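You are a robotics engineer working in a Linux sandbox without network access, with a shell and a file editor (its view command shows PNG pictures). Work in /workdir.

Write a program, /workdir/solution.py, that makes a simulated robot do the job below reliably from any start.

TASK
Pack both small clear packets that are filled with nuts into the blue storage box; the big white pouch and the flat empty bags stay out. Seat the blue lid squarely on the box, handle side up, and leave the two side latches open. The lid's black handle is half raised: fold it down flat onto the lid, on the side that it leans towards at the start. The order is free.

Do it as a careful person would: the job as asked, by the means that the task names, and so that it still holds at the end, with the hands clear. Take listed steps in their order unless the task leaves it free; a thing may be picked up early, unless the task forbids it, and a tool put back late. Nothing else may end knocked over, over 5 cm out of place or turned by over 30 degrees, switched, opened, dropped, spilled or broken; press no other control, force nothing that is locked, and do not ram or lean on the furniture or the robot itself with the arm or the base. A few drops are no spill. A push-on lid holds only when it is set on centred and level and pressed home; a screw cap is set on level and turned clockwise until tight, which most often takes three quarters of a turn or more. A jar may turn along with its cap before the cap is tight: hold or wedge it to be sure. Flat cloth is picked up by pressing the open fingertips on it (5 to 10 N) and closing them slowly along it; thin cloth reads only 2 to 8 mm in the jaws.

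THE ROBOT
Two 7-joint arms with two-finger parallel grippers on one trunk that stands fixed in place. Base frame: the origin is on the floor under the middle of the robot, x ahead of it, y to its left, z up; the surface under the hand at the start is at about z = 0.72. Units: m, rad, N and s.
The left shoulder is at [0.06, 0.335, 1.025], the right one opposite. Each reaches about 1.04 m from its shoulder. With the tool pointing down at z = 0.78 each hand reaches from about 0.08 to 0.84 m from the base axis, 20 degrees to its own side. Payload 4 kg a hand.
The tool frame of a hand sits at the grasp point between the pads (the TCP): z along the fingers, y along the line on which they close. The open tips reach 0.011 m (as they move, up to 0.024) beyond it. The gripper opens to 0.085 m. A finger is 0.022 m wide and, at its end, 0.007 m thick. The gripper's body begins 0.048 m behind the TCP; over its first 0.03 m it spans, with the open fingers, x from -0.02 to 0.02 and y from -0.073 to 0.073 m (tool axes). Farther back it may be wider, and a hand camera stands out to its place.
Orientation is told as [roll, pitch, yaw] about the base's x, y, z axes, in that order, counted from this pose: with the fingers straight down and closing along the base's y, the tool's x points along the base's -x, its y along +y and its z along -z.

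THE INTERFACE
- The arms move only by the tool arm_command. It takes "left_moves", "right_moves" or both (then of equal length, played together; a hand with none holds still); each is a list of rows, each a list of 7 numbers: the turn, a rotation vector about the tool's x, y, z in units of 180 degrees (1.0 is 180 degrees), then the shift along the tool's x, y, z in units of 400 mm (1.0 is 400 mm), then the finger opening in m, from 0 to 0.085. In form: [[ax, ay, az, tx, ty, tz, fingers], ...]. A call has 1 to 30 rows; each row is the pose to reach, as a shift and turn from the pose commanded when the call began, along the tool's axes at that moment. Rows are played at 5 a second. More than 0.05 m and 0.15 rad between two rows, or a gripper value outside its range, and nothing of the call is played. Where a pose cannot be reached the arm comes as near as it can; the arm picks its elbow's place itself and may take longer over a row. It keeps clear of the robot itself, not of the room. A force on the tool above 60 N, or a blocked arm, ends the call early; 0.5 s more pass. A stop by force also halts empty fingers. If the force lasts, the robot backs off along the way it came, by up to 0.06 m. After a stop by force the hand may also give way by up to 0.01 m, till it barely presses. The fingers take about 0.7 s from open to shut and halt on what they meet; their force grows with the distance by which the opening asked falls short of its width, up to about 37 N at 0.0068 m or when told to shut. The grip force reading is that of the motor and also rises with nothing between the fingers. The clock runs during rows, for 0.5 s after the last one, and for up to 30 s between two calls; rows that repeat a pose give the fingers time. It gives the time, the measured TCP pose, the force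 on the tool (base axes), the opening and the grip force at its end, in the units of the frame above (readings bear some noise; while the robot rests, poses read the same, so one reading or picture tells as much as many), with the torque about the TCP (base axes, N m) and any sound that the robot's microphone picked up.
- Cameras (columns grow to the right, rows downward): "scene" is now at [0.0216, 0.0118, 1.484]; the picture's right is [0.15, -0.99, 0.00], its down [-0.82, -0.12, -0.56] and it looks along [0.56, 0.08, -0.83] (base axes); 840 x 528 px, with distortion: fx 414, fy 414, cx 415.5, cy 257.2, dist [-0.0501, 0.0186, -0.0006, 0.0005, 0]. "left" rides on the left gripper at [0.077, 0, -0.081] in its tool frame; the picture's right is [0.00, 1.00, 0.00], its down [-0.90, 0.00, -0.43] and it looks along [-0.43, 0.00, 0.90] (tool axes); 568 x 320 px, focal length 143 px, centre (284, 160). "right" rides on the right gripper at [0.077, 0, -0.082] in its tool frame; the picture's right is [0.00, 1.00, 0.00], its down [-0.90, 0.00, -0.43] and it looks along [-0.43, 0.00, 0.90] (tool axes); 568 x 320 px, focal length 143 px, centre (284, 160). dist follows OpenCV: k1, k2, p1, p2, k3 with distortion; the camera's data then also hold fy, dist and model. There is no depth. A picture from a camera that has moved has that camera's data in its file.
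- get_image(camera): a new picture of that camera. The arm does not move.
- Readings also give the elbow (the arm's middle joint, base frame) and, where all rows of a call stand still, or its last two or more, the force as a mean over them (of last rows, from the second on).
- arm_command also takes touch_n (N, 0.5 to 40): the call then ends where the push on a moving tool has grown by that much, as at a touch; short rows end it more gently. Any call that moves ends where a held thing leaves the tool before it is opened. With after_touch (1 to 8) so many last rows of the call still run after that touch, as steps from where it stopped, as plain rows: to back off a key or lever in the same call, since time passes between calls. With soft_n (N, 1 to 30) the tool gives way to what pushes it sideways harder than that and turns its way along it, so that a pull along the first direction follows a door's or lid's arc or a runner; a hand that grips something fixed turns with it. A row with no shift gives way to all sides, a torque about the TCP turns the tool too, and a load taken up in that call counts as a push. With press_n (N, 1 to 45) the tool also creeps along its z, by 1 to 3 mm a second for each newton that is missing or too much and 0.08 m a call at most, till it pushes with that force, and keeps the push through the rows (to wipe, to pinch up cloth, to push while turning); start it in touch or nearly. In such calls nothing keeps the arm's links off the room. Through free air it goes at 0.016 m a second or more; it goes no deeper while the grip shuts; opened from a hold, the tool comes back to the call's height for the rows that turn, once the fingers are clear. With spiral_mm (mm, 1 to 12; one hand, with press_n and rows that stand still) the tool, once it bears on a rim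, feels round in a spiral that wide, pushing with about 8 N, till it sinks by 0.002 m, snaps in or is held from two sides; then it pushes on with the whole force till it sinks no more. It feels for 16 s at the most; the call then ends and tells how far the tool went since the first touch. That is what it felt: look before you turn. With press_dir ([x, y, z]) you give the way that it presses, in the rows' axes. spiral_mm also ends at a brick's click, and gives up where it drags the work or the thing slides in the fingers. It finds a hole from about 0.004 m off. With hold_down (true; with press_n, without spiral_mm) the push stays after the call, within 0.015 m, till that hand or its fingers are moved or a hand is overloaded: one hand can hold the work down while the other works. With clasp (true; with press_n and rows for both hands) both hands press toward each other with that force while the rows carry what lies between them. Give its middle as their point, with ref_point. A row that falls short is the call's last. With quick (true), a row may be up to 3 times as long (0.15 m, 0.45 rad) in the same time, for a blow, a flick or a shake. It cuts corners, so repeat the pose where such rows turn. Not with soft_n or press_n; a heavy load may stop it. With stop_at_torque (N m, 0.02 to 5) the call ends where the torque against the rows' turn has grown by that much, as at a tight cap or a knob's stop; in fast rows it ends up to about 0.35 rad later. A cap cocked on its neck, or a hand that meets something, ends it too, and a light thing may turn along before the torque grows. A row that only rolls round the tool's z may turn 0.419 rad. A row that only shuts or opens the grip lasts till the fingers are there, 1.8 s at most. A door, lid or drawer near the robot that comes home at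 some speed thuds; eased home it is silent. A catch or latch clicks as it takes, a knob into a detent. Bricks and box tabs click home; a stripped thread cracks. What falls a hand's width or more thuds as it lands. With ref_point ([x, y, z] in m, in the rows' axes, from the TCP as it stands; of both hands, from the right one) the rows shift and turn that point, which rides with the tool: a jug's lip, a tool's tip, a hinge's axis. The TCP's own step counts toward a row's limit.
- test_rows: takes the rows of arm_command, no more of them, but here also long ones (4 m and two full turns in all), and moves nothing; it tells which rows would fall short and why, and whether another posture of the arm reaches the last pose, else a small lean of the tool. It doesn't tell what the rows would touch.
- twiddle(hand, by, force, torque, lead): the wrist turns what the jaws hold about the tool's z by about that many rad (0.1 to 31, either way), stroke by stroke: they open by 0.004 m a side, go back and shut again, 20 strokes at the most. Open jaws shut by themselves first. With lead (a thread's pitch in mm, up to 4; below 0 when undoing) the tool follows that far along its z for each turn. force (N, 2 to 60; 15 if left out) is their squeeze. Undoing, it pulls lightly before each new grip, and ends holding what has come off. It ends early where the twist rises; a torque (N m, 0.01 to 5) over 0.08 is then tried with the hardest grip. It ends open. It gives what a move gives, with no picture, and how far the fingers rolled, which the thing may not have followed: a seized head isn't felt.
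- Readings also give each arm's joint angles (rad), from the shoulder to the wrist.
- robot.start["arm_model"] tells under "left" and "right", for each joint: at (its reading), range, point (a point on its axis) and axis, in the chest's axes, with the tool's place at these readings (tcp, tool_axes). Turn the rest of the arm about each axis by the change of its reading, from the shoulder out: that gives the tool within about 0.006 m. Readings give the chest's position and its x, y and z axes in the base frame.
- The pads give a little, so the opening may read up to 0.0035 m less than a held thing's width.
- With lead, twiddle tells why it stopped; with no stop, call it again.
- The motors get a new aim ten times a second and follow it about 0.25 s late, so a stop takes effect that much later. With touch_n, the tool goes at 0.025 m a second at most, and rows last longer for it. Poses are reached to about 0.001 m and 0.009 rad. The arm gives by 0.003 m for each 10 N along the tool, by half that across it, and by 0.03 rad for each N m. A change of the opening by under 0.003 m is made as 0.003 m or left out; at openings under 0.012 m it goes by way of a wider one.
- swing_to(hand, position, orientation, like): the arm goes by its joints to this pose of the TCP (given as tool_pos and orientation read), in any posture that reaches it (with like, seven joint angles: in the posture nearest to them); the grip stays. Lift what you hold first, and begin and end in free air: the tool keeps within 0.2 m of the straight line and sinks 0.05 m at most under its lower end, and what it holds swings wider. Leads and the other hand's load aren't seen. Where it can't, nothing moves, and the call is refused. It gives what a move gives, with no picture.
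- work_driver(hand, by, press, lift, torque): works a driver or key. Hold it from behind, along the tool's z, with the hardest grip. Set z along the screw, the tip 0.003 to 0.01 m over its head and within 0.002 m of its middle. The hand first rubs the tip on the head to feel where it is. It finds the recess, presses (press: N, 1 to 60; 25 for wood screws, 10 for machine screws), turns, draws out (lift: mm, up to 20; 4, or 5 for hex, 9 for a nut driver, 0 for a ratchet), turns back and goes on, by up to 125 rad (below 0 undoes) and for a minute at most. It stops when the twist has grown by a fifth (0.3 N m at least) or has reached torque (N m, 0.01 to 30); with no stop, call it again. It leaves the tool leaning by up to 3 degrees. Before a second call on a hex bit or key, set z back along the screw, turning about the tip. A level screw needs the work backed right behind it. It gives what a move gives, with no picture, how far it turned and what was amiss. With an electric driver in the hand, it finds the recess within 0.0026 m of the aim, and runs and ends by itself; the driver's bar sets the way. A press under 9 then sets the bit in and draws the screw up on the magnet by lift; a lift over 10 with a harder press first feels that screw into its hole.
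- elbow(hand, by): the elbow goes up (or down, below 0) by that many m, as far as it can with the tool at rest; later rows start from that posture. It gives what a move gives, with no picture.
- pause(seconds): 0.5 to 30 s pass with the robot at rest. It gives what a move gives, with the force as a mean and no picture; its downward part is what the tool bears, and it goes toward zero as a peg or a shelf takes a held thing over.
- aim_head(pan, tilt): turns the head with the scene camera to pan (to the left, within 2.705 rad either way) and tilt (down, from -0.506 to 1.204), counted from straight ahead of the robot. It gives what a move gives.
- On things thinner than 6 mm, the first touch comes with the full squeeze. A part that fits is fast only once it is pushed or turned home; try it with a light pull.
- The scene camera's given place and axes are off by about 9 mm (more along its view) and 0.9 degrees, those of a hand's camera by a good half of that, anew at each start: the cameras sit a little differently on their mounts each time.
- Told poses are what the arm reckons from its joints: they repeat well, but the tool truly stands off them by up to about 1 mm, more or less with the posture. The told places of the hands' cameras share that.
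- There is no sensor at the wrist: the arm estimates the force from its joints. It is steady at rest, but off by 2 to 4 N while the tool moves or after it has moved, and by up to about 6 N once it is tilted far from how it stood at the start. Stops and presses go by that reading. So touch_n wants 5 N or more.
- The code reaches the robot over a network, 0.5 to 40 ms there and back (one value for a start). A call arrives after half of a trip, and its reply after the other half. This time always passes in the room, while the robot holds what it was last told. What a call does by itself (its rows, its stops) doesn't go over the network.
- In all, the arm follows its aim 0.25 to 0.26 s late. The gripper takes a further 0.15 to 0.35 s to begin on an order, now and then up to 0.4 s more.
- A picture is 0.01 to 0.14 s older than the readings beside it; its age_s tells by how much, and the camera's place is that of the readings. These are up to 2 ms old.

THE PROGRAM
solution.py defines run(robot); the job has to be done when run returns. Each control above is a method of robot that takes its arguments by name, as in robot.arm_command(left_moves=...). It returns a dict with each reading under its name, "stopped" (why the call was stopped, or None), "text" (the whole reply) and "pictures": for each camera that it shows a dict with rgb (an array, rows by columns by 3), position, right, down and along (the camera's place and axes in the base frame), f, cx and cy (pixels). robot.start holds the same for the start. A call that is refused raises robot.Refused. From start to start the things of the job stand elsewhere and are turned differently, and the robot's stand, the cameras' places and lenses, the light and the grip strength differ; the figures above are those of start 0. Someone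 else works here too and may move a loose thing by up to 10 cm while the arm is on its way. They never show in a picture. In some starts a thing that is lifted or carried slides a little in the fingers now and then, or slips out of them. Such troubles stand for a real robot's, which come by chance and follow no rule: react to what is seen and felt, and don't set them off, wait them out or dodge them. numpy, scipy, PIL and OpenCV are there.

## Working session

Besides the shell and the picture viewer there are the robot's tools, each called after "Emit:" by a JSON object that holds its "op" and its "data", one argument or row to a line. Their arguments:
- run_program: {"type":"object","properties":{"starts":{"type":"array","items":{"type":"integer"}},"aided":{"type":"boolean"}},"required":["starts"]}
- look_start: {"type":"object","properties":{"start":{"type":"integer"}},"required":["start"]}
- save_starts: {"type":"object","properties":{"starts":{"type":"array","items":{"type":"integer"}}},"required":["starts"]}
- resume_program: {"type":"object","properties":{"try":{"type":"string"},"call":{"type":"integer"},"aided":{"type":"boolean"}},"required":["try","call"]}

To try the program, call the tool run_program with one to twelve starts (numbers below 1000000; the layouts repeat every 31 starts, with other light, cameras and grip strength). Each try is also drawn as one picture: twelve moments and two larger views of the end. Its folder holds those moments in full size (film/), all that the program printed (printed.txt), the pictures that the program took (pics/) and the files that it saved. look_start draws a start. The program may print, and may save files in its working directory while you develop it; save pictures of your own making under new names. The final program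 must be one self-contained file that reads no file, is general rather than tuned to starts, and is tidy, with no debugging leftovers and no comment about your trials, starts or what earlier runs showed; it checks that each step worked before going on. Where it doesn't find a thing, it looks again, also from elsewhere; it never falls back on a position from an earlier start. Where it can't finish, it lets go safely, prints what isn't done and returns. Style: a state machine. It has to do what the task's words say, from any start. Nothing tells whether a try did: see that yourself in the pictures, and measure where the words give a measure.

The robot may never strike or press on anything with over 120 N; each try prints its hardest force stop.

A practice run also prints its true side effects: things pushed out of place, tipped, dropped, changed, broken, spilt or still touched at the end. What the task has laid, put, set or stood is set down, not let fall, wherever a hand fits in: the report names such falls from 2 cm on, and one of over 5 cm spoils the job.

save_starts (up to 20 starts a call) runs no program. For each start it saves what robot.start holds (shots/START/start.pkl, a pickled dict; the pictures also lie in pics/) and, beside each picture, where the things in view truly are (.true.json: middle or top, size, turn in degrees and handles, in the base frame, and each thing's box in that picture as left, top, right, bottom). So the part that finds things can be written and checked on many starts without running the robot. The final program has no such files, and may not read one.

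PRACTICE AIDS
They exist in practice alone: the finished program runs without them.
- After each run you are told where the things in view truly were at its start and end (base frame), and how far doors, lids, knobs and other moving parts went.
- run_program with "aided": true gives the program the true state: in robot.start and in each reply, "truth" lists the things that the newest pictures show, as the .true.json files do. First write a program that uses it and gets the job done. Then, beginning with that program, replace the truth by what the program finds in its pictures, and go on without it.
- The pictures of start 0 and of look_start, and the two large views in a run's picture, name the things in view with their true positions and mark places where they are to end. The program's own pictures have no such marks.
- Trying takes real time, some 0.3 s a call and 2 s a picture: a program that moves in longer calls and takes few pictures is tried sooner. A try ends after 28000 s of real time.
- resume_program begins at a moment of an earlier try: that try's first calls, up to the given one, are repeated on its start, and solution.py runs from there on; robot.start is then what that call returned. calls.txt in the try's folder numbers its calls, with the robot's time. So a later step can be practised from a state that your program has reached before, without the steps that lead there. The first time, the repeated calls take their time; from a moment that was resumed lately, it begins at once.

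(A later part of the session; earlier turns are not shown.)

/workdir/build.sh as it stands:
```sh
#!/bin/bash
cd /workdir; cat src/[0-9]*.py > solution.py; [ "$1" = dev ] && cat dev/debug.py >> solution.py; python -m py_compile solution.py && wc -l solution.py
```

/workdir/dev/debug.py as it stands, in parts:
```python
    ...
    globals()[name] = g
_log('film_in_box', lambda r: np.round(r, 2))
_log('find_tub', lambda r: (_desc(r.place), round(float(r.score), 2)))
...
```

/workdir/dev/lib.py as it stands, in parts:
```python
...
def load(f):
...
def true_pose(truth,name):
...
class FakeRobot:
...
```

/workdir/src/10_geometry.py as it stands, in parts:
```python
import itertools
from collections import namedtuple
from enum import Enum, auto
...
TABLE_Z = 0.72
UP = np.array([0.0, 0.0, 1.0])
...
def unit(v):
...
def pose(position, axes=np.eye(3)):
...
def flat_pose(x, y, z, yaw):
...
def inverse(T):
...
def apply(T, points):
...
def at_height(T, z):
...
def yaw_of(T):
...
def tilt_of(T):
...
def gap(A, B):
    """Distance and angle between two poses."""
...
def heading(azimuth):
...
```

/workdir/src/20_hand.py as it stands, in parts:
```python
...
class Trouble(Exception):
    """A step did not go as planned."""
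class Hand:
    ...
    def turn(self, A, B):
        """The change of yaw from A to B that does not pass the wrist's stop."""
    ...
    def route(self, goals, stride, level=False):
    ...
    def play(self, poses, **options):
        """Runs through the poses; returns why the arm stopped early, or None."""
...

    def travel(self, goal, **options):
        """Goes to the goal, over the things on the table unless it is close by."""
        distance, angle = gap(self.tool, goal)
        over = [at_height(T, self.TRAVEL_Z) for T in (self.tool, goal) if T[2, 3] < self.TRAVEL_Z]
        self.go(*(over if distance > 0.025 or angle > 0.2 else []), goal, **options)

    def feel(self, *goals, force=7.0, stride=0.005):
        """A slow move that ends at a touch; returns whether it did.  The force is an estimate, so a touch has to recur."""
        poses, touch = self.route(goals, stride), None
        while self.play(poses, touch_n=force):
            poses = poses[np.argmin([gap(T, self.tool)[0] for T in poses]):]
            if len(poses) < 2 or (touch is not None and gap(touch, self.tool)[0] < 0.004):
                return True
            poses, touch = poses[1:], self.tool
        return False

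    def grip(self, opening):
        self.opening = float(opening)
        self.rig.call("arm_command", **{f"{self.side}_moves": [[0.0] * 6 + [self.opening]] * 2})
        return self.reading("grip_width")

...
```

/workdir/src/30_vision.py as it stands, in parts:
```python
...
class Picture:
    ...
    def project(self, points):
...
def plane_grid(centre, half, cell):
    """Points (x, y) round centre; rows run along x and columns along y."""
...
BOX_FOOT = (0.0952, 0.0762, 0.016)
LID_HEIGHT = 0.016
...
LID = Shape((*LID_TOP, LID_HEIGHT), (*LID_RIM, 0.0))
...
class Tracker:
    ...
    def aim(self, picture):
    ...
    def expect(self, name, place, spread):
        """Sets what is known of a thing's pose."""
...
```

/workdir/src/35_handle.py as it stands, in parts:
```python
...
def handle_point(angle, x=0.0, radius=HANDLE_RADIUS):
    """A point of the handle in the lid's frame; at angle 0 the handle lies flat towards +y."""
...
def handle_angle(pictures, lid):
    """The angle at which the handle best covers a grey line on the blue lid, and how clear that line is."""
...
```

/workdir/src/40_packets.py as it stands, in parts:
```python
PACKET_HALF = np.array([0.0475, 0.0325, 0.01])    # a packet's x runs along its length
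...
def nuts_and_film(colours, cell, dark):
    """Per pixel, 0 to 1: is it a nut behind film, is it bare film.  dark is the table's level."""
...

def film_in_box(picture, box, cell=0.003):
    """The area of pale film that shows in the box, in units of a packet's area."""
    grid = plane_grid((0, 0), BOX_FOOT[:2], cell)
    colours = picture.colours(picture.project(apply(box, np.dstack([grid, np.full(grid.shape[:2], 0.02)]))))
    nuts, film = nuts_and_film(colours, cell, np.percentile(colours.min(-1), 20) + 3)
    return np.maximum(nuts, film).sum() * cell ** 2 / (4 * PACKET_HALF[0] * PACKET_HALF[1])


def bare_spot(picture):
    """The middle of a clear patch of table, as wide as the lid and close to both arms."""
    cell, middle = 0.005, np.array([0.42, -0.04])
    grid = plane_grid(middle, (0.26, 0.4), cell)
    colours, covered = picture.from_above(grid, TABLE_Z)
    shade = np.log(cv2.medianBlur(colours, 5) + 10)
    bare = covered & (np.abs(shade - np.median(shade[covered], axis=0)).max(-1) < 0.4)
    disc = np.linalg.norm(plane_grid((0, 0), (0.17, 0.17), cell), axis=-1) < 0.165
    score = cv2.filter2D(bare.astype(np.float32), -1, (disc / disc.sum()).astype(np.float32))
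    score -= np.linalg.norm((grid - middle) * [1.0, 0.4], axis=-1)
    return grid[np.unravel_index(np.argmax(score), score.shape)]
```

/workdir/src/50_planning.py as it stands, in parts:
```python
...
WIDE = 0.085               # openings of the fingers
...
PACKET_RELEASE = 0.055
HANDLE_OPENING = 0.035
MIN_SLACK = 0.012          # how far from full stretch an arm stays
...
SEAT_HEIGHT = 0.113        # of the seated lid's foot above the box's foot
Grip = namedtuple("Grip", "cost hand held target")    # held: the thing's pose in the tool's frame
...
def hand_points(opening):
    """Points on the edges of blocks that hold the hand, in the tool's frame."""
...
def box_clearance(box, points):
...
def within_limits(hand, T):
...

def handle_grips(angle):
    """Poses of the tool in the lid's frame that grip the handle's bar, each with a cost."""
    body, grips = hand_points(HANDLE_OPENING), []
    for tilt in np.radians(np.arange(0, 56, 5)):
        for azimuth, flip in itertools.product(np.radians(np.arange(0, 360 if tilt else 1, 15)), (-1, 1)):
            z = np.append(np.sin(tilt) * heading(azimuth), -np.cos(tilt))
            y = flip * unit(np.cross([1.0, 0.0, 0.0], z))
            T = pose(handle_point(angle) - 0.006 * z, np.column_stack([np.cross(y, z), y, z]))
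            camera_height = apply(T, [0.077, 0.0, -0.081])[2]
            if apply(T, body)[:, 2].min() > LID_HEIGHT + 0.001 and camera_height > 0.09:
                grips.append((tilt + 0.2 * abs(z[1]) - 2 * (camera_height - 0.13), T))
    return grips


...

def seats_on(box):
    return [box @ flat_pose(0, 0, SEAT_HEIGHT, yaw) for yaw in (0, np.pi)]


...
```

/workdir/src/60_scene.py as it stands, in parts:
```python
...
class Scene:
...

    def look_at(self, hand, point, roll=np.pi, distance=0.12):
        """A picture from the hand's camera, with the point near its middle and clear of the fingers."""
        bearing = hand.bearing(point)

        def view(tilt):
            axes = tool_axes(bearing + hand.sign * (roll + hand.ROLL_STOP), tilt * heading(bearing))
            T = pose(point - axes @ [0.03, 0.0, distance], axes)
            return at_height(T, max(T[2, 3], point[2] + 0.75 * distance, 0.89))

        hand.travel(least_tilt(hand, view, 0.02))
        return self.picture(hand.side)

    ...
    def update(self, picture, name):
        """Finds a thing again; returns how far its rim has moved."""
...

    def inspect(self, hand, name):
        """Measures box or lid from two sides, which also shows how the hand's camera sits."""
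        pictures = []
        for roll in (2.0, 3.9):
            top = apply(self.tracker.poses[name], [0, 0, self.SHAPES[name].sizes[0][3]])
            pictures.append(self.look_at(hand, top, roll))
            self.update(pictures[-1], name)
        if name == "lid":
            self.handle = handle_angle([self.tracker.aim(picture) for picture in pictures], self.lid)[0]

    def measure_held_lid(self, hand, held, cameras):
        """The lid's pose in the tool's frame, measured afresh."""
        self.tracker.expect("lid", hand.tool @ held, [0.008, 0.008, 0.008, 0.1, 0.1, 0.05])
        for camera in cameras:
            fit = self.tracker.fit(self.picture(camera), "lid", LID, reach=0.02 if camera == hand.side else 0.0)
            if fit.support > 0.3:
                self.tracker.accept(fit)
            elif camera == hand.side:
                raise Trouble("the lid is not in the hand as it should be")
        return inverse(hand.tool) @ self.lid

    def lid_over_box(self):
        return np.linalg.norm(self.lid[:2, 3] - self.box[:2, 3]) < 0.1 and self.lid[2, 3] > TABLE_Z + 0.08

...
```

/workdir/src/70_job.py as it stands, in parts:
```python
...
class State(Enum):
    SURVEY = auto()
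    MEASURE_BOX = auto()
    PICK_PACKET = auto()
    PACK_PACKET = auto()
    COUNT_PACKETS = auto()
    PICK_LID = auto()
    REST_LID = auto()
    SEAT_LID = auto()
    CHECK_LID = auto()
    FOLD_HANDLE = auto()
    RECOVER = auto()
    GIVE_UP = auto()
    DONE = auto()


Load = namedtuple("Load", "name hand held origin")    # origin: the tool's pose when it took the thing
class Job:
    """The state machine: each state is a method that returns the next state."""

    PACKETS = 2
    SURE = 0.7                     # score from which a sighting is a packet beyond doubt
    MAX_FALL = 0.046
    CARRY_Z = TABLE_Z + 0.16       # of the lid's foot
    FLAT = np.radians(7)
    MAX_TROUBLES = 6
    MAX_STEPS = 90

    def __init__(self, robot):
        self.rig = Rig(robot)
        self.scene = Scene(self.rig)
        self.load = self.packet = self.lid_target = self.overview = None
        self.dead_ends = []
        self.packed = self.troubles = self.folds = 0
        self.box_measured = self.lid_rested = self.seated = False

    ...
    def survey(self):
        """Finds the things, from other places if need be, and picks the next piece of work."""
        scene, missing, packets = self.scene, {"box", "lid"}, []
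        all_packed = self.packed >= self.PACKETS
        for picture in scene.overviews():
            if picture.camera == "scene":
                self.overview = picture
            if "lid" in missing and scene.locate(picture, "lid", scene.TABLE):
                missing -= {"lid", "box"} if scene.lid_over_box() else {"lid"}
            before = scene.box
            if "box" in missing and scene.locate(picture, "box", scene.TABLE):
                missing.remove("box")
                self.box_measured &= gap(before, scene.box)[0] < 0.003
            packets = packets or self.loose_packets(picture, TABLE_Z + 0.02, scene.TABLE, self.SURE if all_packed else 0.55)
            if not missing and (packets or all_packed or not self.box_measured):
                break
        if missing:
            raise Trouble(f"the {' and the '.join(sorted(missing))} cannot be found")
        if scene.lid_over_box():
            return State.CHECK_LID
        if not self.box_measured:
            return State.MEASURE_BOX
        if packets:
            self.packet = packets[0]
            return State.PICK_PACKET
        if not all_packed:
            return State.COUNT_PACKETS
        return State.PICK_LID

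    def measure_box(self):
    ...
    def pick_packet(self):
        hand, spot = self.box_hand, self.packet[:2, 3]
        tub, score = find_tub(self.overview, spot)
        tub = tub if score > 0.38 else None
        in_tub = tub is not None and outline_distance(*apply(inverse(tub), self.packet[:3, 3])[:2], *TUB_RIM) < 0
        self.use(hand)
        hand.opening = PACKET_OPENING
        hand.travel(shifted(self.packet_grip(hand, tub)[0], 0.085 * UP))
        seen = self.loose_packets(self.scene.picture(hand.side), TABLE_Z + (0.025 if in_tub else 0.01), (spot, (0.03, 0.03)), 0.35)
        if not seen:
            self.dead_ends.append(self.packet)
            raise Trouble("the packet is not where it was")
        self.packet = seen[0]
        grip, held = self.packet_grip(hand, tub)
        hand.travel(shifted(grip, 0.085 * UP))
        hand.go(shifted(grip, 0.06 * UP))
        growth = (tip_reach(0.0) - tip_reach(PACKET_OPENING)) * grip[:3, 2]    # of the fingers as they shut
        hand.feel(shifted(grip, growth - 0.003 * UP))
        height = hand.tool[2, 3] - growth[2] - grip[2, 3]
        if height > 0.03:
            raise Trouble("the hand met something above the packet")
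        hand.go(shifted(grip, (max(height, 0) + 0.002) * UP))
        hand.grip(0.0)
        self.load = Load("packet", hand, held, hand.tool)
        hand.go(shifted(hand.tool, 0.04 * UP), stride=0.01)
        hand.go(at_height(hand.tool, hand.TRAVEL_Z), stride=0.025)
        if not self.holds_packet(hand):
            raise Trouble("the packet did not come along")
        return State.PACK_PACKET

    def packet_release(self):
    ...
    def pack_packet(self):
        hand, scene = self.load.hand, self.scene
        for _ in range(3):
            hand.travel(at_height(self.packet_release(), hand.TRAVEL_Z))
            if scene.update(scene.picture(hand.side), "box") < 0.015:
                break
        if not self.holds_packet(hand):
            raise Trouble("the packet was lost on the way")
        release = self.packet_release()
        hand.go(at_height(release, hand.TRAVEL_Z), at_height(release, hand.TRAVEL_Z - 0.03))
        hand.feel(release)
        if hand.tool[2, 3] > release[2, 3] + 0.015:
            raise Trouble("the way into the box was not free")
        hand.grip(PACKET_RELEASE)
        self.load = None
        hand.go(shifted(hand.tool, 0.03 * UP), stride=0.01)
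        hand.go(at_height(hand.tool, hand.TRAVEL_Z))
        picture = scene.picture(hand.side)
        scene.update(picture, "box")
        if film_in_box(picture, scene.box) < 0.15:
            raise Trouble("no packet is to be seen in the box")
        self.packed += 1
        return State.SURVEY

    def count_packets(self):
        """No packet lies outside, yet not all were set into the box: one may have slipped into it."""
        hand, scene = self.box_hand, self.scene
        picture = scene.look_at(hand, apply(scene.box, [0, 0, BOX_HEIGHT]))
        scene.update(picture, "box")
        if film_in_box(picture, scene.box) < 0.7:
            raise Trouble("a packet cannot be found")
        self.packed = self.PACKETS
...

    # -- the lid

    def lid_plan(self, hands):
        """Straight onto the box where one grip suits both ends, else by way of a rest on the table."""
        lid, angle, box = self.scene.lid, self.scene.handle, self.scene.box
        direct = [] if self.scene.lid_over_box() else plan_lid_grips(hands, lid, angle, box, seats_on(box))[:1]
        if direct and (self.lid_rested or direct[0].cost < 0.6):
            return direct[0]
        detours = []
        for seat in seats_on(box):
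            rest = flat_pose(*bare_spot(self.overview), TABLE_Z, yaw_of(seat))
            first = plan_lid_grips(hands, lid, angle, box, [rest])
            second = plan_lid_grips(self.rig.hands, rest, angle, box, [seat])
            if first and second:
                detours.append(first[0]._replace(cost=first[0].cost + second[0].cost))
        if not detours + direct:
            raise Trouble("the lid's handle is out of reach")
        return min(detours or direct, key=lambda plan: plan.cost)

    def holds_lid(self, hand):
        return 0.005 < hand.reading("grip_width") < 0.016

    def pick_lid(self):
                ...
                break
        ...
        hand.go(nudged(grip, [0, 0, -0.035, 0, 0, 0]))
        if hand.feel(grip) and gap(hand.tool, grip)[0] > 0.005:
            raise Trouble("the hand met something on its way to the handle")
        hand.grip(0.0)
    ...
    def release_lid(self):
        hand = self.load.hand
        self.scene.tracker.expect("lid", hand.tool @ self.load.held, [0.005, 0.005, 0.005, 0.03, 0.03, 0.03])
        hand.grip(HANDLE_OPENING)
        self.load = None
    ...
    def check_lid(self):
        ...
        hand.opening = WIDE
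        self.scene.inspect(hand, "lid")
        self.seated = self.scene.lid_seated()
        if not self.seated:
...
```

```bash
cd /workdir && python - <<'EOF'
s=open('src/10_geometry.py').read()
s=s.replace("import itertools\n","import functools\nimport itertools\n")
open('src/10_geometry.py','w').write(s)

s=open('src/20_hand.py').read()
old=s[s.index('    def go('):s.index('    def travel(')]
new='''    def still_ahead(self, poses):
        return poses[np.argmin([gap(T, self.tool)[0] + 0.1 * gap(T, self.tool)[1] for T in poses]):]

    def go(self, *goals, stride=0.035, level=False):
        """A move through free air, which has to arrive."""
        poses = self.route(goals, stride, level)
        stopped = self.play(poses)
        if stopped and "left the tool" in stopped and self.opening > 0:    # open fingers lose nothing
            stopped = self.play(self.still_ahead(poses))
        distance, angle = gap(self.tool, poses[-1])
        if stopped or distance > 0.015 or angle > 0.06:
            raise Trouble(f"the {self.side} hand did not arrive: {stopped or 'it fell short'}")

'''
s=s.replace(old,new)
old=s[s.index('    def feel('):s.index('    def grip(')]
new='''    def feel(self, *goals, force=7.0, stride=0.005):
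        """A slow move that ends at a touch.  The force is an estimate, so an early touch has to recur."""
        poses, touch = self.route(goals, stride), None
        while self.play(poses, touch_n=force):
            poses = self.still_ahead(poses)[1:]
            if len(poses) * stride < 0.012 or (touch is not None and gap(touch, self.tool)[0] < 0.004):
                break
            touch = self.tool

'''
s=s.replace(old,new)
open('src/20_hand.py','w').write(s)

s=open('src/40_packets.py').read()
start=s.index('def film_in_box'); end=s.index('def bare_spot')
s=s[:start]+'''def nuts_in_box(picture, box, cell=0.003):
    """The area of nuts that shows in the box, as a share of a packet's area."""
    grid = plane_grid((0, 0), BOX_FOOT[:2], cell)
    colours = picture.colours(picture.project(apply(box, np.dstack([grid, np.full(grid.shape[:2], 0.02)]))))
    nuts = nuts_and_film(colours, cell, np.percentile(colours.min(-1), 20) + 3)[0]
    return np.maximum(nuts, 0).sum() * cell ** 2 / (4 * PACKET_HALF[0] * PACKET_HALF[1])


'''+s[end:]
open('src/40_packets.py','w').write(s)

s=open('src/50_planning.py').read()
s=s.replace("HANDLE_OPENING = 0.035","HANDLE_OPENING = 0.03")
start=s.index('def handle_grips'); end=s.index('def seats_on')
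s=s[:start]+'''@functools.lru_cache(maxsize=4)
def handle_grips(angle):
    """Poses of the tool in the lid's frame that grip the handle's bar, each with a cost, the cheapest first."""
    body, grips = hand_points(HANDLE_OPENING), []
    for tilt in np.radians(np.arange(0, 61, 5)):
        for azimuth, flip in itertools.product(np.radians(np.arange(0, 360 if tilt else 1, 10)), (-1, 1)):
            z = np.append(np.sin(tilt) * heading(azimuth), -np.cos(tilt))
            y = flip * unit(np.cross([1.0, 0.0, 0.0], z))
            axes = np.column_stack([np.cross(y, z), y, z])
            for depth, along in itertools.product((0.006, 0.012), (0.0, -0.015 * np.sign(z[0]))):
                T = pose(handle_point(angle, along) - depth * z, axes)
                camera_height = apply(T, [0.077, 0.0, -0.081])[2]
                if camera_height > 0.09 and apply(T, body)[:, 2].min() > LID_HEIGHT + 0.001:
                    awkward = 0.2 * abs(z[1]) + 40 * (depth - 0.006) + 25 * abs(along)
                    grips.append((tilt + awkward - 2 * (camera_height - 0.13), T))
    return sorted(grips, key=lambda grip: grip[0])


def plan_lid_grip(hands, lid, angle, box, targets):
    """The best way to take the lid by its handle and set it down at one of the targets; its cost is infinite if none is."""
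    body, best = hand_points(HANDLE_OPENING), Grip(np.inf, None, None, None)
    approach = np.vstack([body, body - [0, 0, 0.04]])
    for (cost, grip), hand, target in itertools.product(handle_grips(angle), hands, targets):
        if cost > best.cost:
            break
        start, end = lid @ grip, target @ grip
        slack = min(hand.slack(start), hand.slack(end), hand.slack(end, 0.03 * UP))
        if slack > MIN_SLACK and within_limits(hand, start) and within_limits(hand, end):
            cost += 0.06 * abs(hand.turn(start, end)) + 4 * max(0.03 - slack, 0)
            if cost < best.cost and box_clearance(box, apply(start, approach)) > 0.012:
                best = Grip(cost, hand, inverse(grip), target)
    return best


'''+s[end:]
open('src/50_planning.py','w').write(s)

s=open('src/60_scene.py').read()
s=s.replace('''    def look_at(self, hand, point, roll=np.pi, distance=0.12):''','''    def look_at(self, hand, point, roll=np.pi, lean=0.0, distance=0.12):''')
s=s.replace("tilt * heading(bearing))\n            T = pose(point - axes","max(tilt, lean) * heading(bearing))\n            T = pose(point - axes")
old=s[s.index('    def inspect('):s.index('    def measure_held_lid')]
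new='''    def top(self, name):
        return apply(self.tracker.poses[name], [0, 0, self.SHAPES[name].sizes[0][3]])

    def inspect(self, hand, name):
        """Measures box or lid from three sides, which also shows how the hand's camera sits."""
        pictures = []
        for roll, lean in ((2.0, 0.0), (np.pi, 0.85), (3.9, 0.0)):
            pictures.append(self.look_at(hand, self.top(name), roll, lean, 0.12 + 0.03 * lean))
            self.update(pictures[-1], name)
        if name == "lid":
            self.handle = handle_angle([self.tracker.aim(picture) for picture in pictures], self.lid)[0]

'''
s=s.replace(old,new)
old=s[s.index('    def lid_over_box'):]
new='''    def lid_up(self):
        """Whether the lid lies as high as only the box can hold it."""
        return self.lid[2, 3] > TABLE_Z + 0.08

    def lid_seated(self):
        """Whether the lid's foot is below the box's rim all round, which it is only when it sits square."""
        return np.abs(apply(self.lid, LID.rings[-1])[:, 2] - TABLE_Z - SEAT_HEIGHT).max() < 0.004


'''
s=s.replace(old,new)
open('src/60_scene.py','w').write(s)

s=open('src/70_job.py').read()
s=s.replace("scene.lid_over_box()","scene.lid_up()")
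s=s.replace('''        for _ in range(3):
            hand.travel(at_height(self.packet_release(), hand.TRAVEL_Z))
            if scene.update(scene.picture(hand.side), "box") < 0.015:
                break
''','''        scene.update(scene.look_at(hand, scene.top("box")), "box")
''')
s=s.replace('''        picture = scene.picture(hand.side)
        scene.update(picture, "box")
        if film_in_box(picture, scene.box) < 0.15:
            raise Trouble("no packet is to be seen in the box")
        self.packed += 1
        return State.SURVEY
''','''        return State.CHECK_BOX
''')
old=s[s.index('    def count_packets'):s.index('    # -- the lid')]
new='''    def check_box(self):
        """Counts the packet that was taken last as packed, if nuts are to be seen in the box."""
        hand, scene = self.box_hand, self.scene
        hand.opening = WIDE
        picture = scene.look_at(hand, scene.top("box"))
        scene.update(picture, "box")
        if nuts_in_box(picture, scene.box) < 0.01:
            raise Trouble("no packet is to be seen in the box")
        self.packed += 1
        self.taken = False
        return State.SURVEY

'''
s=s.replace(old,new)
s=s.replace("COUNT_PACKETS = auto()","CHECK_BOX = auto()")
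s=s.replace('''        if not all_packed:
            return State.COUNT_PACKETS
        return State.PICK_LID
''','''        if all_packed:
            return State.PICK_LID
        if self.taken:
            return State.CHECK_BOX
        raise Trouble("a packet cannot be found")
''')
s=s.replace('''        self.load = Load("packet", hand, held, hand.tool)
''','''        self.load, self.taken = Load("packet", hand, held, hand.tool), True
''')
s=s.replace("self.box_measured = self.lid_rested = self.seated = False","self.box_measured = self.taken = self.lid_rested = self.seated = False")
old=s[s.index('    def lid_plan'):s.index('    def holds_lid')]
new='''    def lid_plan(self, hands):
        """Straight onto the box where one grip suits both ends, else by way of a rest on the table."""
        lid, angle, box = self.scene.lid, self.scene.handle, self.scene.box
        direct = plan_lid_grip(hands, lid, angle, box, seats_on(box))
        if direct.cost < (np.inf if self.lid_rested else 0.6):
            return direct
        plans = [direct._replace(cost=direct.cost + 0.5)]
        for seat in seats_on(box):
            rest = flat_pose(*bare_spot(self.overview), TABLE_Z, yaw_of(seat))
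            first = plan_lid_grip(hands, lid, angle, box, [rest])
            second = plan_lid_grip(self.rig.hands, rest, angle, box, [seat])
            plans.append(first._replace(cost=max(first.cost, second.cost) + 0.3 * min(first.cost, second.cost)))
        best = min(plans, key=lambda plan: plan.cost)
        if np.isinf(best.cost):
            raise Trouble("the lid's handle is out of reach")
        return best

'''
s=s.replace(old,new)
s=s.replace('''        if hand.feel(grip) and gap(hand.tool, grip)[0] > 0.005:''','''        hand.feel(grip)
        if gap(hand.tool, grip)[0] > 0.005:''')
s=s.replace("CARRY_Z = TABLE_Z + 0.16 ","CARRY_Z = TABLE_Z + 0.18 ")
s=s.replace('''        self.scene.inspect(hand, "lid")
        self.seated''','''        self.scene.tracker.expect("lid", self.scene.lid, [0.005, 0.005, 0.005, 0.03, 0.03, 0.03])
        self.scene.inspect(hand, "lid")
        self.seated''')
s=s.replace('''        self.scene.tracker.expect("lid", hand.tool @ self.load.held, [0.005, 0.005, 0.005, 0.03, 0.03, 0.03])
        hand.grip(HANDLE_OPENING)''','''        self.scene.tracker.expect("lid", hand.tool @ self.load.held, [0.005, 0.005, 0.005, 0.03, 0.03, 0.03])
        hand.grip(HANDLE_OPENING)''')
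open('src/70_job.py','w').write(s)
s=open('dev/debug.py').read()
s=s.replace("film_in_box', lambda r: np.round(r, 2)","nuts_in_box', lambda r: np.round(r, 3)")
open('dev/debug.py','w').write(s)
EOF
cat > dev/t15.py <<'EOF'
exec(open('/workdir/dev/lib.py').read())
from multiprocessing import Pool
def lidpose(r):
    T={t['name']:t for t in r.truth}; lid=true_pose(r.truth,'lid'); lid=at_height(lid,0.72)
    h=np.array(T['storage box handle']['centre'])
    if apply(inverse(lid),h)[1]<0: lid=lid@flat_pose(0,0,0,np.pi)
    return lid
def f(s):
    r=FakeRobot(s); j=Job(r)
    try: box=true_pose(r.truth,'box'); lid=lidpose(r)
    except KeyError: return s,'hidden'
    globals()['bare_spot']=lambda p:np.array([0.42,-0.02])
    j.scene.tracker.poses.update(box=box,lid=lid); out=[]
    for ang in (51,55):
        j.scene.handle=np.radians(ang); t0=time.time()
        try:
            p=j.lid_plan(j.rig.hands); G=inverse(p.held)
            out.append('%5s %s c%.2f tilt %2.0f zy %5.2f along %5.3f slack %.3f %.3f turn %4.1f %.1fs'%(p.hand.side,'seat' if p.target[2,3]>0.8 else 'rest',p.cost,np.degrees(tilt_of(G)),G[1,2],apply(G,[0,0,0.008])[0],p.hand.slack(lid@G),p.hand.slack(p.target@G),p.hand.turn(lid@G,p.target@G),time.time()-t0))
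        except Trouble as e: out.append(str(e))
    return s,' | '.join(out)
with Pool(2) as P:
    for s,o in P.map(f,range(31)): print(s,o)
EOF
OMP_NUM_THREADS=1 python dev/t15.py
```

```text
0  left seat c0.56 tilt 30 zy  0.17 along -0.001 slack 0.034 0.036 turn  0.8 0.1s |  left seat c0.55 tilt 30 zy  0.17 along -0.001 slack 0.034 0.037 turn  0.8 0.1s
1 right rest c0.75 tilt 30 zy -0.49 along 0.000 slack 0.028 0.411 turn  0.2 0.1s | right rest c0.74 tilt 30 zy -0.47 along 0.000 slack 0.026 0.423 turn  0.2 0.1s
2 right rest c0.47 tilt  5 zy -0.02 along -0.000 slack 0.027 0.263 turn -1.3 0.1s | right rest c0.48 tilt  5 zy -0.02 along -0.000 slack 0.027 0.261 turn -1.3 0.1s
3 right rest c0.76 tilt 25 zy  0.00 along 0.001 slack 0.035 0.350 turn  1.4 0.2s | right rest c0.75 tilt 25 zy  0.00 along 0.001 slack 0.035 0.348 turn  1.4 0.2s
4 right rest c0.58 tilt 10 zy -0.15 along -0.000 slack 0.024 0.185 turn -2.3 0.2s | right rest c0.58 tilt 10 zy -0.15 along -0.000 slack 0.022 0.186 turn -2.3 0.2s
5 right rest c1.12 tilt 50 zy  0.13 along 0.002 slack 0.022 0.398 turn  0.1 0.3s | right rest c1.11 tilt 50 zy  0.13 along 0.002 slack 0.023 0.400 turn  0.1 0.3s
6 right rest c0.74 tilt 15 zy  0.09 along 0.000 slack 0.012 0.288 turn  2.0 0.2s | right rest c0.74 tilt 15 zy  0.09 along 0.000 slack 0.013 0.286 turn  2.0 0.2s
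7 right rest c0.63 tilt 30 zy -0.09 along -0.001 slack 0.017 0.171 turn -1.0 0.2s | right rest c0.64 tilt 30 zy -0.09 along -0.001 slack 0.016 0.170 turn -1.0 0.1s
8 right rest c0.20 tilt  5 zy  0.00 along -0.000 slack 0.029 0.250 turn -1.8 0.1s | right rest c0.20 tilt  5 zy  0.00 along -0.000 slack 0.030 0.249 turn -1.8 0.1s
9 right rest c0.54 tilt  0 zy  0.00 along 0.000 slack 0.050 0.233 turn -1.3 0.2s | right rest c0.54 tilt  0 zy  0.00 along 0.000 slack 0.048 0.235 turn -1.3 0.2s
10 right rest c1.00 tilt 45 zy  0.12 along -0.001 slack 0.012 0.080 turn -1.9 0.2s | right rest c1.00 tilt 45 zy  0.12 along -0.001 slack 0.012 0.079 turn -1.9 0.2s
11 right rest c0.48 tilt 20 zy -0.32 along 0.000 slack 0.030 0.369 turn  0.1 0.1s | right rest c0.49 tilt 20 zy -0.32 along 0.000 slack 0.028 0.367 turn  0.1 0.1s
12 right seat c0.46 tilt 20 zy -0.26 along 0.000 slack 0.073 0.033 turn  1.1 0.0s | right seat c0.47 tilt 20 zy -0.26 along 0.000 slack 0.073 0.031 turn  1.1 0.0s
13  left rest c0.93 tilt 50 zy -0.13 along -0.002 slack 0.020 0.412 turn -0.9 0.2s | right rest c0.85 tilt 35 zy -0.50 along -0.001 slack 0.025 0.290 turn -0.9 0.2s
14 right rest c0.42 tilt 20 zy -0.06 along -0.001 slack 0.025 0.206 turn -1.4 0.1s | right rest c0.43 tilt 20 zy -0.06 along -0.001 slack 0.024 0.204 turn -1.4 0.1s
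15 right rest c0.77 tilt 35 zy  0.10 along 0.001 slack 0.028 0.401 turn  0.4 0.2s | right rest c0.76 tilt 35 zy  0.10 along 0.001 slack 0.029 0.403 turn  0.4 0.2s
16 right rest c0.81 tilt 25 zy -0.37 along 0.000 slack 0.014 0.187 turn -1.5 0.2s | right rest c0.81 tilt 25 zy -0.37 along 0.000 slack 0.012 0.189 turn -1.5 0.3s
17 right rest c0.73 tilt 25 zy -0.40 along -0.000 slack 0.032 0.409 turn  0.6 0.2s | right rest c0.73 tilt 25 zy -0.40 along -0.000 slack 0.030 0.407 turn  0.6 0.2s
18 right seat c0.50 tilt 20 zy -0.26 along 0.000 slack 0.091 0.032 turn  1.7 0.0s | right seat c0.50 tilt 20 zy -0.26 along 0.000 slack 0.092 0.030 turn  1.7 0.0s
19 right rest c0.46 tilt 20 zy -0.12 along -0.001 slack 0.017 0.220 turn -1.3 0.1s | right rest c0.47 tilt 20 zy -0.12 along -0.001 slack 0.016 0.219 turn -1.3 0.1s
20 right rest c0.64 tilt 20 zy -0.26 along -0.000 slack 0.013 0.372 turn  1.0 0.1s | right rest c0.65 tilt 20 zy -0.30 along -0.000 slack 0.014 0.363 turn  1.0 0.1s
21 right rest c0.61 tilt  5 zy  0.08 along -0.000 slack 0.021 0.246 turn  1.7 0.2s | right rest c0.61 tilt  5 zy  0.08 along -0.000 slack 0.023 0.246 turn  1.7 0.2s
22 right rest c0.81 tilt 30 zy  0.00 along 0.001 slack 0.015 0.294 turn -0.5 0.2s | right rest c0.81 tilt 30 zy  0.00 along 0.001 slack 0.015 0.296 turn -0.5 0.3s
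23 right rest c0.53 tilt  5 zy -0.08 along 0.000 slack 0.029 0.224 turn -1.8 0.1s | right rest c0.54 tilt  5 zy -0.08 along 0.000 slack 0.027 0.225 turn -1.8 0.1s
24  left seat c0.58 tilt 30 zy  0.38 along 0.001 slack 0.032 0.122 turn  0.1 0.0s |  left seat c0.57 tilt 30 zy  0.32 along 0.001 slack 0.026 0.107 turn  0.1 0.0s
25  left seat c0.43 tilt 25 zy -0.14 along -0.001 slack 0.028 0.095 turn -0.1 0.0s |  left seat c0.44 tilt 25 zy -0.14 along -0.001 slack 0.026 0.093 turn -0.1 0.0s
26 right rest c0.72 tilt 20 zy  0.26 along -0.000 slack 0.019 0.164 turn -2.6 0.2s | right rest c0.71 tilt 20 zy  0.26 along -0.000 slack 0.021 0.163 turn -2.6 0.2s
27 right rest c1.39 tilt 45 zy  0.45 along -0.002 slack 0.027 0.207 turn  2.4 0.3s | right rest c1.17 tilt 45 zy  0.35 along 0.001 slack 0.013 0.242 turn  2.4 0.3s
28 right rest c0.51 tilt  0 zy  0.00 along 0.000 slack 0.019 0.271 turn  1.0 0.1s | right rest c0.51 tilt  0 zy  0.00 along 0.000 slack 0.016 0.269 turn  1.0 0.1s
29 right rest c0.56 tilt 20 zy  0.34 along 0.000 slack 0.025 0.189 turn  1.6 0.3s | right rest c0.52 tilt 20 zy  0.32 along 0.000 slack 0.060 0.213 turn  1.6 0.2s
30 right seat c0.53 tilt 25 zy -0.14 along 0.001 slack 0.019 0.029 turn  1.2 0.0s | right seat c0.53 tilt 25 zy -0.14 along 0.001 slack 0.019 0.027 turn  1.2 0.0s
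```

```bash
cd /workdir && python - <<'EOF'
s=open('src/70_job.py').read()
s=s.replace("direct = plan_lid_grip(hands, lid, angle, box, seats_on(box))","direct = plan_lid_grip(hands, lid, angle, box, [] if self.scene.lid_up() else seats_on(box))")
s=s.replace("MAX_TROUBLES = 6","MAX_TROUBLES = 4")
open('src/70_job.py','w').write(s)
EOF
./build.sh dev
```

```text
1361 solution.py
```

Emit:
{"op": "run_program", "data": {
  "starts": [5,6,27,13],
  "aided": true
}}

```text
start 5: the program ran to its end; ended at 254 s after 99 calls; force stops 0; side effects: none; picture: runs/014_start5/film.png
truly, at the start (base frame, m): nut packet middle [0.651, 0.189, 0.75], turned -90.0 degrees; storage box middle [0.971, 0.128, 0.78], turned 177.0 degrees; nut packet middle [0.425, 0.001, 0.73], turned 106.0 degrees; storage box lid middle [0.98, -0.153, 0.73], turned -9.0 degrees; storage box handle middle [0.983, -0.138, 0.759], turned to 54.8 degrees (shut 0.0, open 180.0); small zip bag middle [0.58, -0.208, 0.722]
truly, at the end (base frame, m): nut packet middle [1.039, 0.082, 0.743]; storage box middle [0.971, 0.128, 0.78], turned 177.0 degrees; nut packet middle [1.033, 0.106, 0.755]; storage box lid middle [0.42, 0.029, 0.73], turned -3.0 degrees; storage box handle middle [0.421, 0.045, 0.759], turned to 54.9 degrees (shut 0.0, open 180.0); small zip bag middle [0.572, 0.384, 0.722]; flour scoop middle [0.6, -0.58, 0.736], turned -86.0 degrees; small zip bag middle [0.582, -0.318, 0.722]; kitchen scale tare button middle [0.674, -0.465, 0.739], slid to -0.0 (shut 0.0, open 0.002)
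truly, parts that move: storage box handle turns from 0 (shut) to 180 (open) degrees: 54.8 at the start, 54.2 to 56 on the way, 54.9 at the end; kitchen scale tare button slides from 0 (shut) to 2 (open) mm: -0 at the start, -0 to -0 on the way, -0 at the end; right box latch turns from 0 (shut) to 80 (open) degrees: 80 at the start, 80 to 80 on the way, 80 at the end; left box latch turns from 0 (shut) to 80 (open) degrees: 80 at the start, 80 to 80 on the way, 80 at the end
PICK_LID: the left hand did not arrive: it fell short
PICK_LID: the left hand did not arrive: it fell short
PICK_LID: the left hand did not arrive: it fell short
PICK_LID: the left hand did not arrive: it fell short
PICK_LID: the left hand did not arrive: it fell short
Not done: lid not seated, handle not folded
calls 99 cpu 28

start 6: the program ran to its end; ended at 243 s after 106 calls; force stops 0; side effects: none; picture: runs/014_start6/film.png
truly, at the start (base frame, m): nut packet middle [0.6, 0.139, 0.75], turned -90.0 degrees; storage box middle [0.897, 0.107, 0.78], turned -84.0 degrees; nut packet middle [0.297, 0.194, 0.73], turned -128.0 degrees; storage box lid middle [0.835, -0.193, 0.73], turned -19.0 degrees; storage box handle middle [0.84, -0.178, 0.759], turned to 54.8 degrees (shut 0.0, open 180.0); clear tub middle [0.6, 0.139, 0.747], turned -90.0 degrees; small zip bag middle [0.522, 0.334, 0.722]; small zip bag middle [0.53, -0.258, 0.722]; small zip bag middle [0.535, -0.148, 0.722]
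truly, at the end (base frame, m): storage box middle [0.897, 0.107, 0.78], turned -84.0 degrees; nut packet middle [0.912, 0.111, 0.752]; storage box lid middle [0.406, 0.008, 0.73], turned 96.0 degrees; storage box handle middle [0.394, 0.007, 0.761], turned to 65.2 degrees (shut 0.0, open 180.0); small zip bag middle [0.532, -0.368, 0.722]; small zip bag middle [0.522, 0.334, 0.722]; flour scoop middle [0.55, -0.63, 0.736], turned -86.0 degrees; kitchen scale tare button middle [0.624, -0.515, 0.739], slid to -0.0 (shut 0.0, open 0.002); small zip bag middle [0.53, -0.258, 0.722]; bowl middle [0.644, 0.353, 0.756], turned -90.0 degrees; spoon middle [0.645, 0.321, 0.769], turned 94.0 degrees
truly, parts that move: storage box handle turns from 0 (shut) to 180 (open) degrees: 54.8 at the start, 54.6 to 65.4 on the way, 65.2 at the end; kitchen scale tare button slides from 0 (shut) to 2 (open) mm: -0 at the start, -0 to -0 on the way, -0 at the end; left box latch turns from 0 (shut) to 80 (open) degrees: 80 at the start, 80 to 80 on the way, 80 at the end; right box latch turns from 0 (shut) to 80 (open) degrees: 80 at the start, 80 to 80 on the way, 80 at the end
PICK_PACKET: the left hand did not arrive: stopped in row 3 (left hand): the held thing left the tool; the commanded pose is now the measured one
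PICK_LID: the left hand did not arrive: it fell short
PICK_LID: the left hand did not arrive: it fell short
PICK_LID: the left hand did not arrive: it fell short
PICK_LID: the left hand did not arrive: it fell short
Not done: lid not seated, handle not folded
calls 106 cpu 28

start 27: the program ran to its end; ended at 246 s after 101 calls; force stops 0; side effects: none; picture: runs/014_start27/film.png
truly, at the start (base frame, m): nut packet middle [0.651, 0.139, 0.75], turned -90.0 degrees; storage box middle [0.87, 0.125, 0.78], turned 97.0 degrees; nut packet middle [0.475, 0.217, 0.73], turned 38.0 degrees; storage box lid middle [0.961, -0.181, 0.73], turned -38.0 degrees; storage box handle middle [0.971, -0.169, 0.759], turned to 54.8 degrees (shut 0.0, open 180.0); clear tub middle [0.651, 0.139, 0.747], turned -90.0 degrees; small zip bag middle [0.585, -0.148, 0.722]; small zip bag middle [0.572, 0.334, 0.722]; small zip bag middle [0.58, -0.258, 0.722]
truly, at the end (base frame, m): nut packet middle [0.9, 0.086, 0.737]; storage box middle [0.87, 0.125, 0.78], turned 97.0 degrees; nut packet middle [0.896, 0.119, 0.749]; storage box lid middle [0.421, -0.025, 0.73], turned 97.0 degrees; storage box handle middle [0.404, -0.027, 0.758], turned to 50.9 degrees (shut 0.0, open 180.0); small zip bag middle [0.582, -0.368, 0.722]; small zip bag middle [0.572, 0.334, 0.722]; flour scoop middle [0.6, -0.63, 0.736], turned -86.0 degrees; small zip bag middle [0.58, -0.258, 0.722]; kitchen scale tare button middle [0.674, -0.515, 0.739], slid to -0.0 (shut 0.0, open 0.002)
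truly, parts that move: storage box handle turns from 0 (shut) to 180 (open) degrees: 54.8 at the start, 50.8 to 54.8 on the way, 50.9 at the end; kitchen scale tare button slides from 0 (shut) to 2 (open) mm: -0 at the start, -0 to -0 on the way, -0 at the end; right box latch turns from 0 (shut) to 80 (open) degrees: 80 at the start, 80 to 80 on the way, 80 at the end; left box latch turns from 0 (shut) to 80 (open) degrees: 80 at the start, 80 to 80 on the way, 80 at the end
PICK_LID: the left hand did not arrive: it fell short
PICK_LID: the left hand did not arrive: it fell short
PICK_LID: the left hand did not arrive: it fell short
PICK_LID: the left hand did not arrive: it fell short
PICK_LID: the left hand did not arrive: it fell short
Not done: lid not seated, handle not folded
calls 101 cpu 25

start 13: the program ran to its end; ended at 223 s after 101 calls; force stops 0; side effects: none; picture: runs/014_start13/film.png
truly, at the start (base frame, m): nut packet middle [0.601, 0.239, 0.75], turned -90.0 degrees; storage box middle [0.751, 0.239, 0.78], turned -90.0 degrees; nut packet middle [0.475, 0.142, 0.73], turned 6.0 degrees; storage box lid middle [0.929, -0.07, 0.73], turned 140.0 degrees; storage box handle middle [0.919, -0.082, 0.759], turned to 54.8 degrees (shut 0.0, open 180.0); small zip bag middle [0.53, -0.158, 0.722]; small zip bag middle [0.535, -0.048, 0.722]; small zip bag middle [0.532, -0.268, 0.722]; torn zip bag middle [0.625, -0.158, 0.722]; clear tub middle [0.601, 0.239, 0.747], turned -90.0 degrees; small zip bag middle [0.522, 0.434, 0.722]; left box latch middle [0.751, 0.372, 0.82], turned to 80.0 degrees (shut 0.0, open 80.0); spoon middle [0.646, 0.42, 0.769], turned 94.0 degrees; bowl middle [0.644, 0.453, 0.756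], turned -90.0 degrees; right box latch middle [0.751, 0.105, 0.82], turned to 80.0 degrees (shut 0.0, open 80.0)
truly, at the end (base frame, m): storage box middle [0.751, 0.239, 0.78], turned -90.0 degrees; nut packet middle [0.755, 0.243, 0.75]; storage box lid middle [0.395, 0.087, 0.73], turned 90.0 degrees; storage box handle middle [0.378, 0.087, 0.757], turned to 50.6 degrees (shut 0.0, open 180.0); small zip bag middle [0.522, 0.434, 0.722]; flour scoop middle [0.55, -0.53, 0.736], turned -86.0 degrees; kitchen scale tare button middle [0.624, -0.415, 0.739], slid to -0.0 (shut 0.0, open 0.002); small zip bag middle [0.532, -0.268, 0.722]; bowl middle [0.644, 0.453, 0.756], turned -90.0 degrees; spoon middle [0.646, 0.42, 0.769], turned 94.0 degrees
truly, parts that move: storage box handle turns from 0 (shut) to 180 (open) degrees: 54.8 at the start, 49.7 to 54.8 on the way, 50.6 at the end; left box latch turns from 0 (shut) to 80 (open) degrees: 80 at the start, 80 to 80 on the way, 80 at the end; right box latch turns from 0 (shut) to 80 (open) degrees: 80 at the start, 80 to 80 on the way, 80 at the end; kitchen scale tare button slides from 0 (shut) to 2 (open) mm: -0 at the start, -0 to -0 on the way, -0 at the end
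PICK_LID: the left hand did not arrive: it fell short
PICK_LID: the left hand did not arrive: it fell short
PICK_LID: the left hand did not arrive: it fell short
PICK_LID: the left hand did not arrive: it fell short
PICK_LID: the left hand did not arrive: it fell short
Not done: lid not seated, handle not folded
calls 101 cpu 23
```

```bash
cd /workdir; ls; ls runs | tail -20; cat build.sh; wc -l src/*.py dev/debug.py
```

```text
__pycache__
build.sh
dev
pics
runs
shots
solution.py
src
start0
summ.py
007_start5
008_start24
009_start24
010_start10
010_start29
010_start3
010_start5
011_start3
012_start10
012_start29
012_start3
012_start5
013_start27
013_start3
013_start5
013_start6
014_start13
014_start27
014_start5
014_start6
#!/bin/bash
cd /workdir; cat src/[0-9]*.py > solution.py; [ "$1" = dev ] && cat dev/debug.py >> solution.py; python -m py_compile solution.py && wc -l solution.py
  122 src/10_geometry.py
  151 src/20_hand.py
  215 src/30_vision.py
   29 src/35_handle.py
  100 src/40_packets.py
  179 src/50_planning.py
  127 src/60_scene.py
  370 src/70_job.py
   68 dev/debug.py
 1361 total
```

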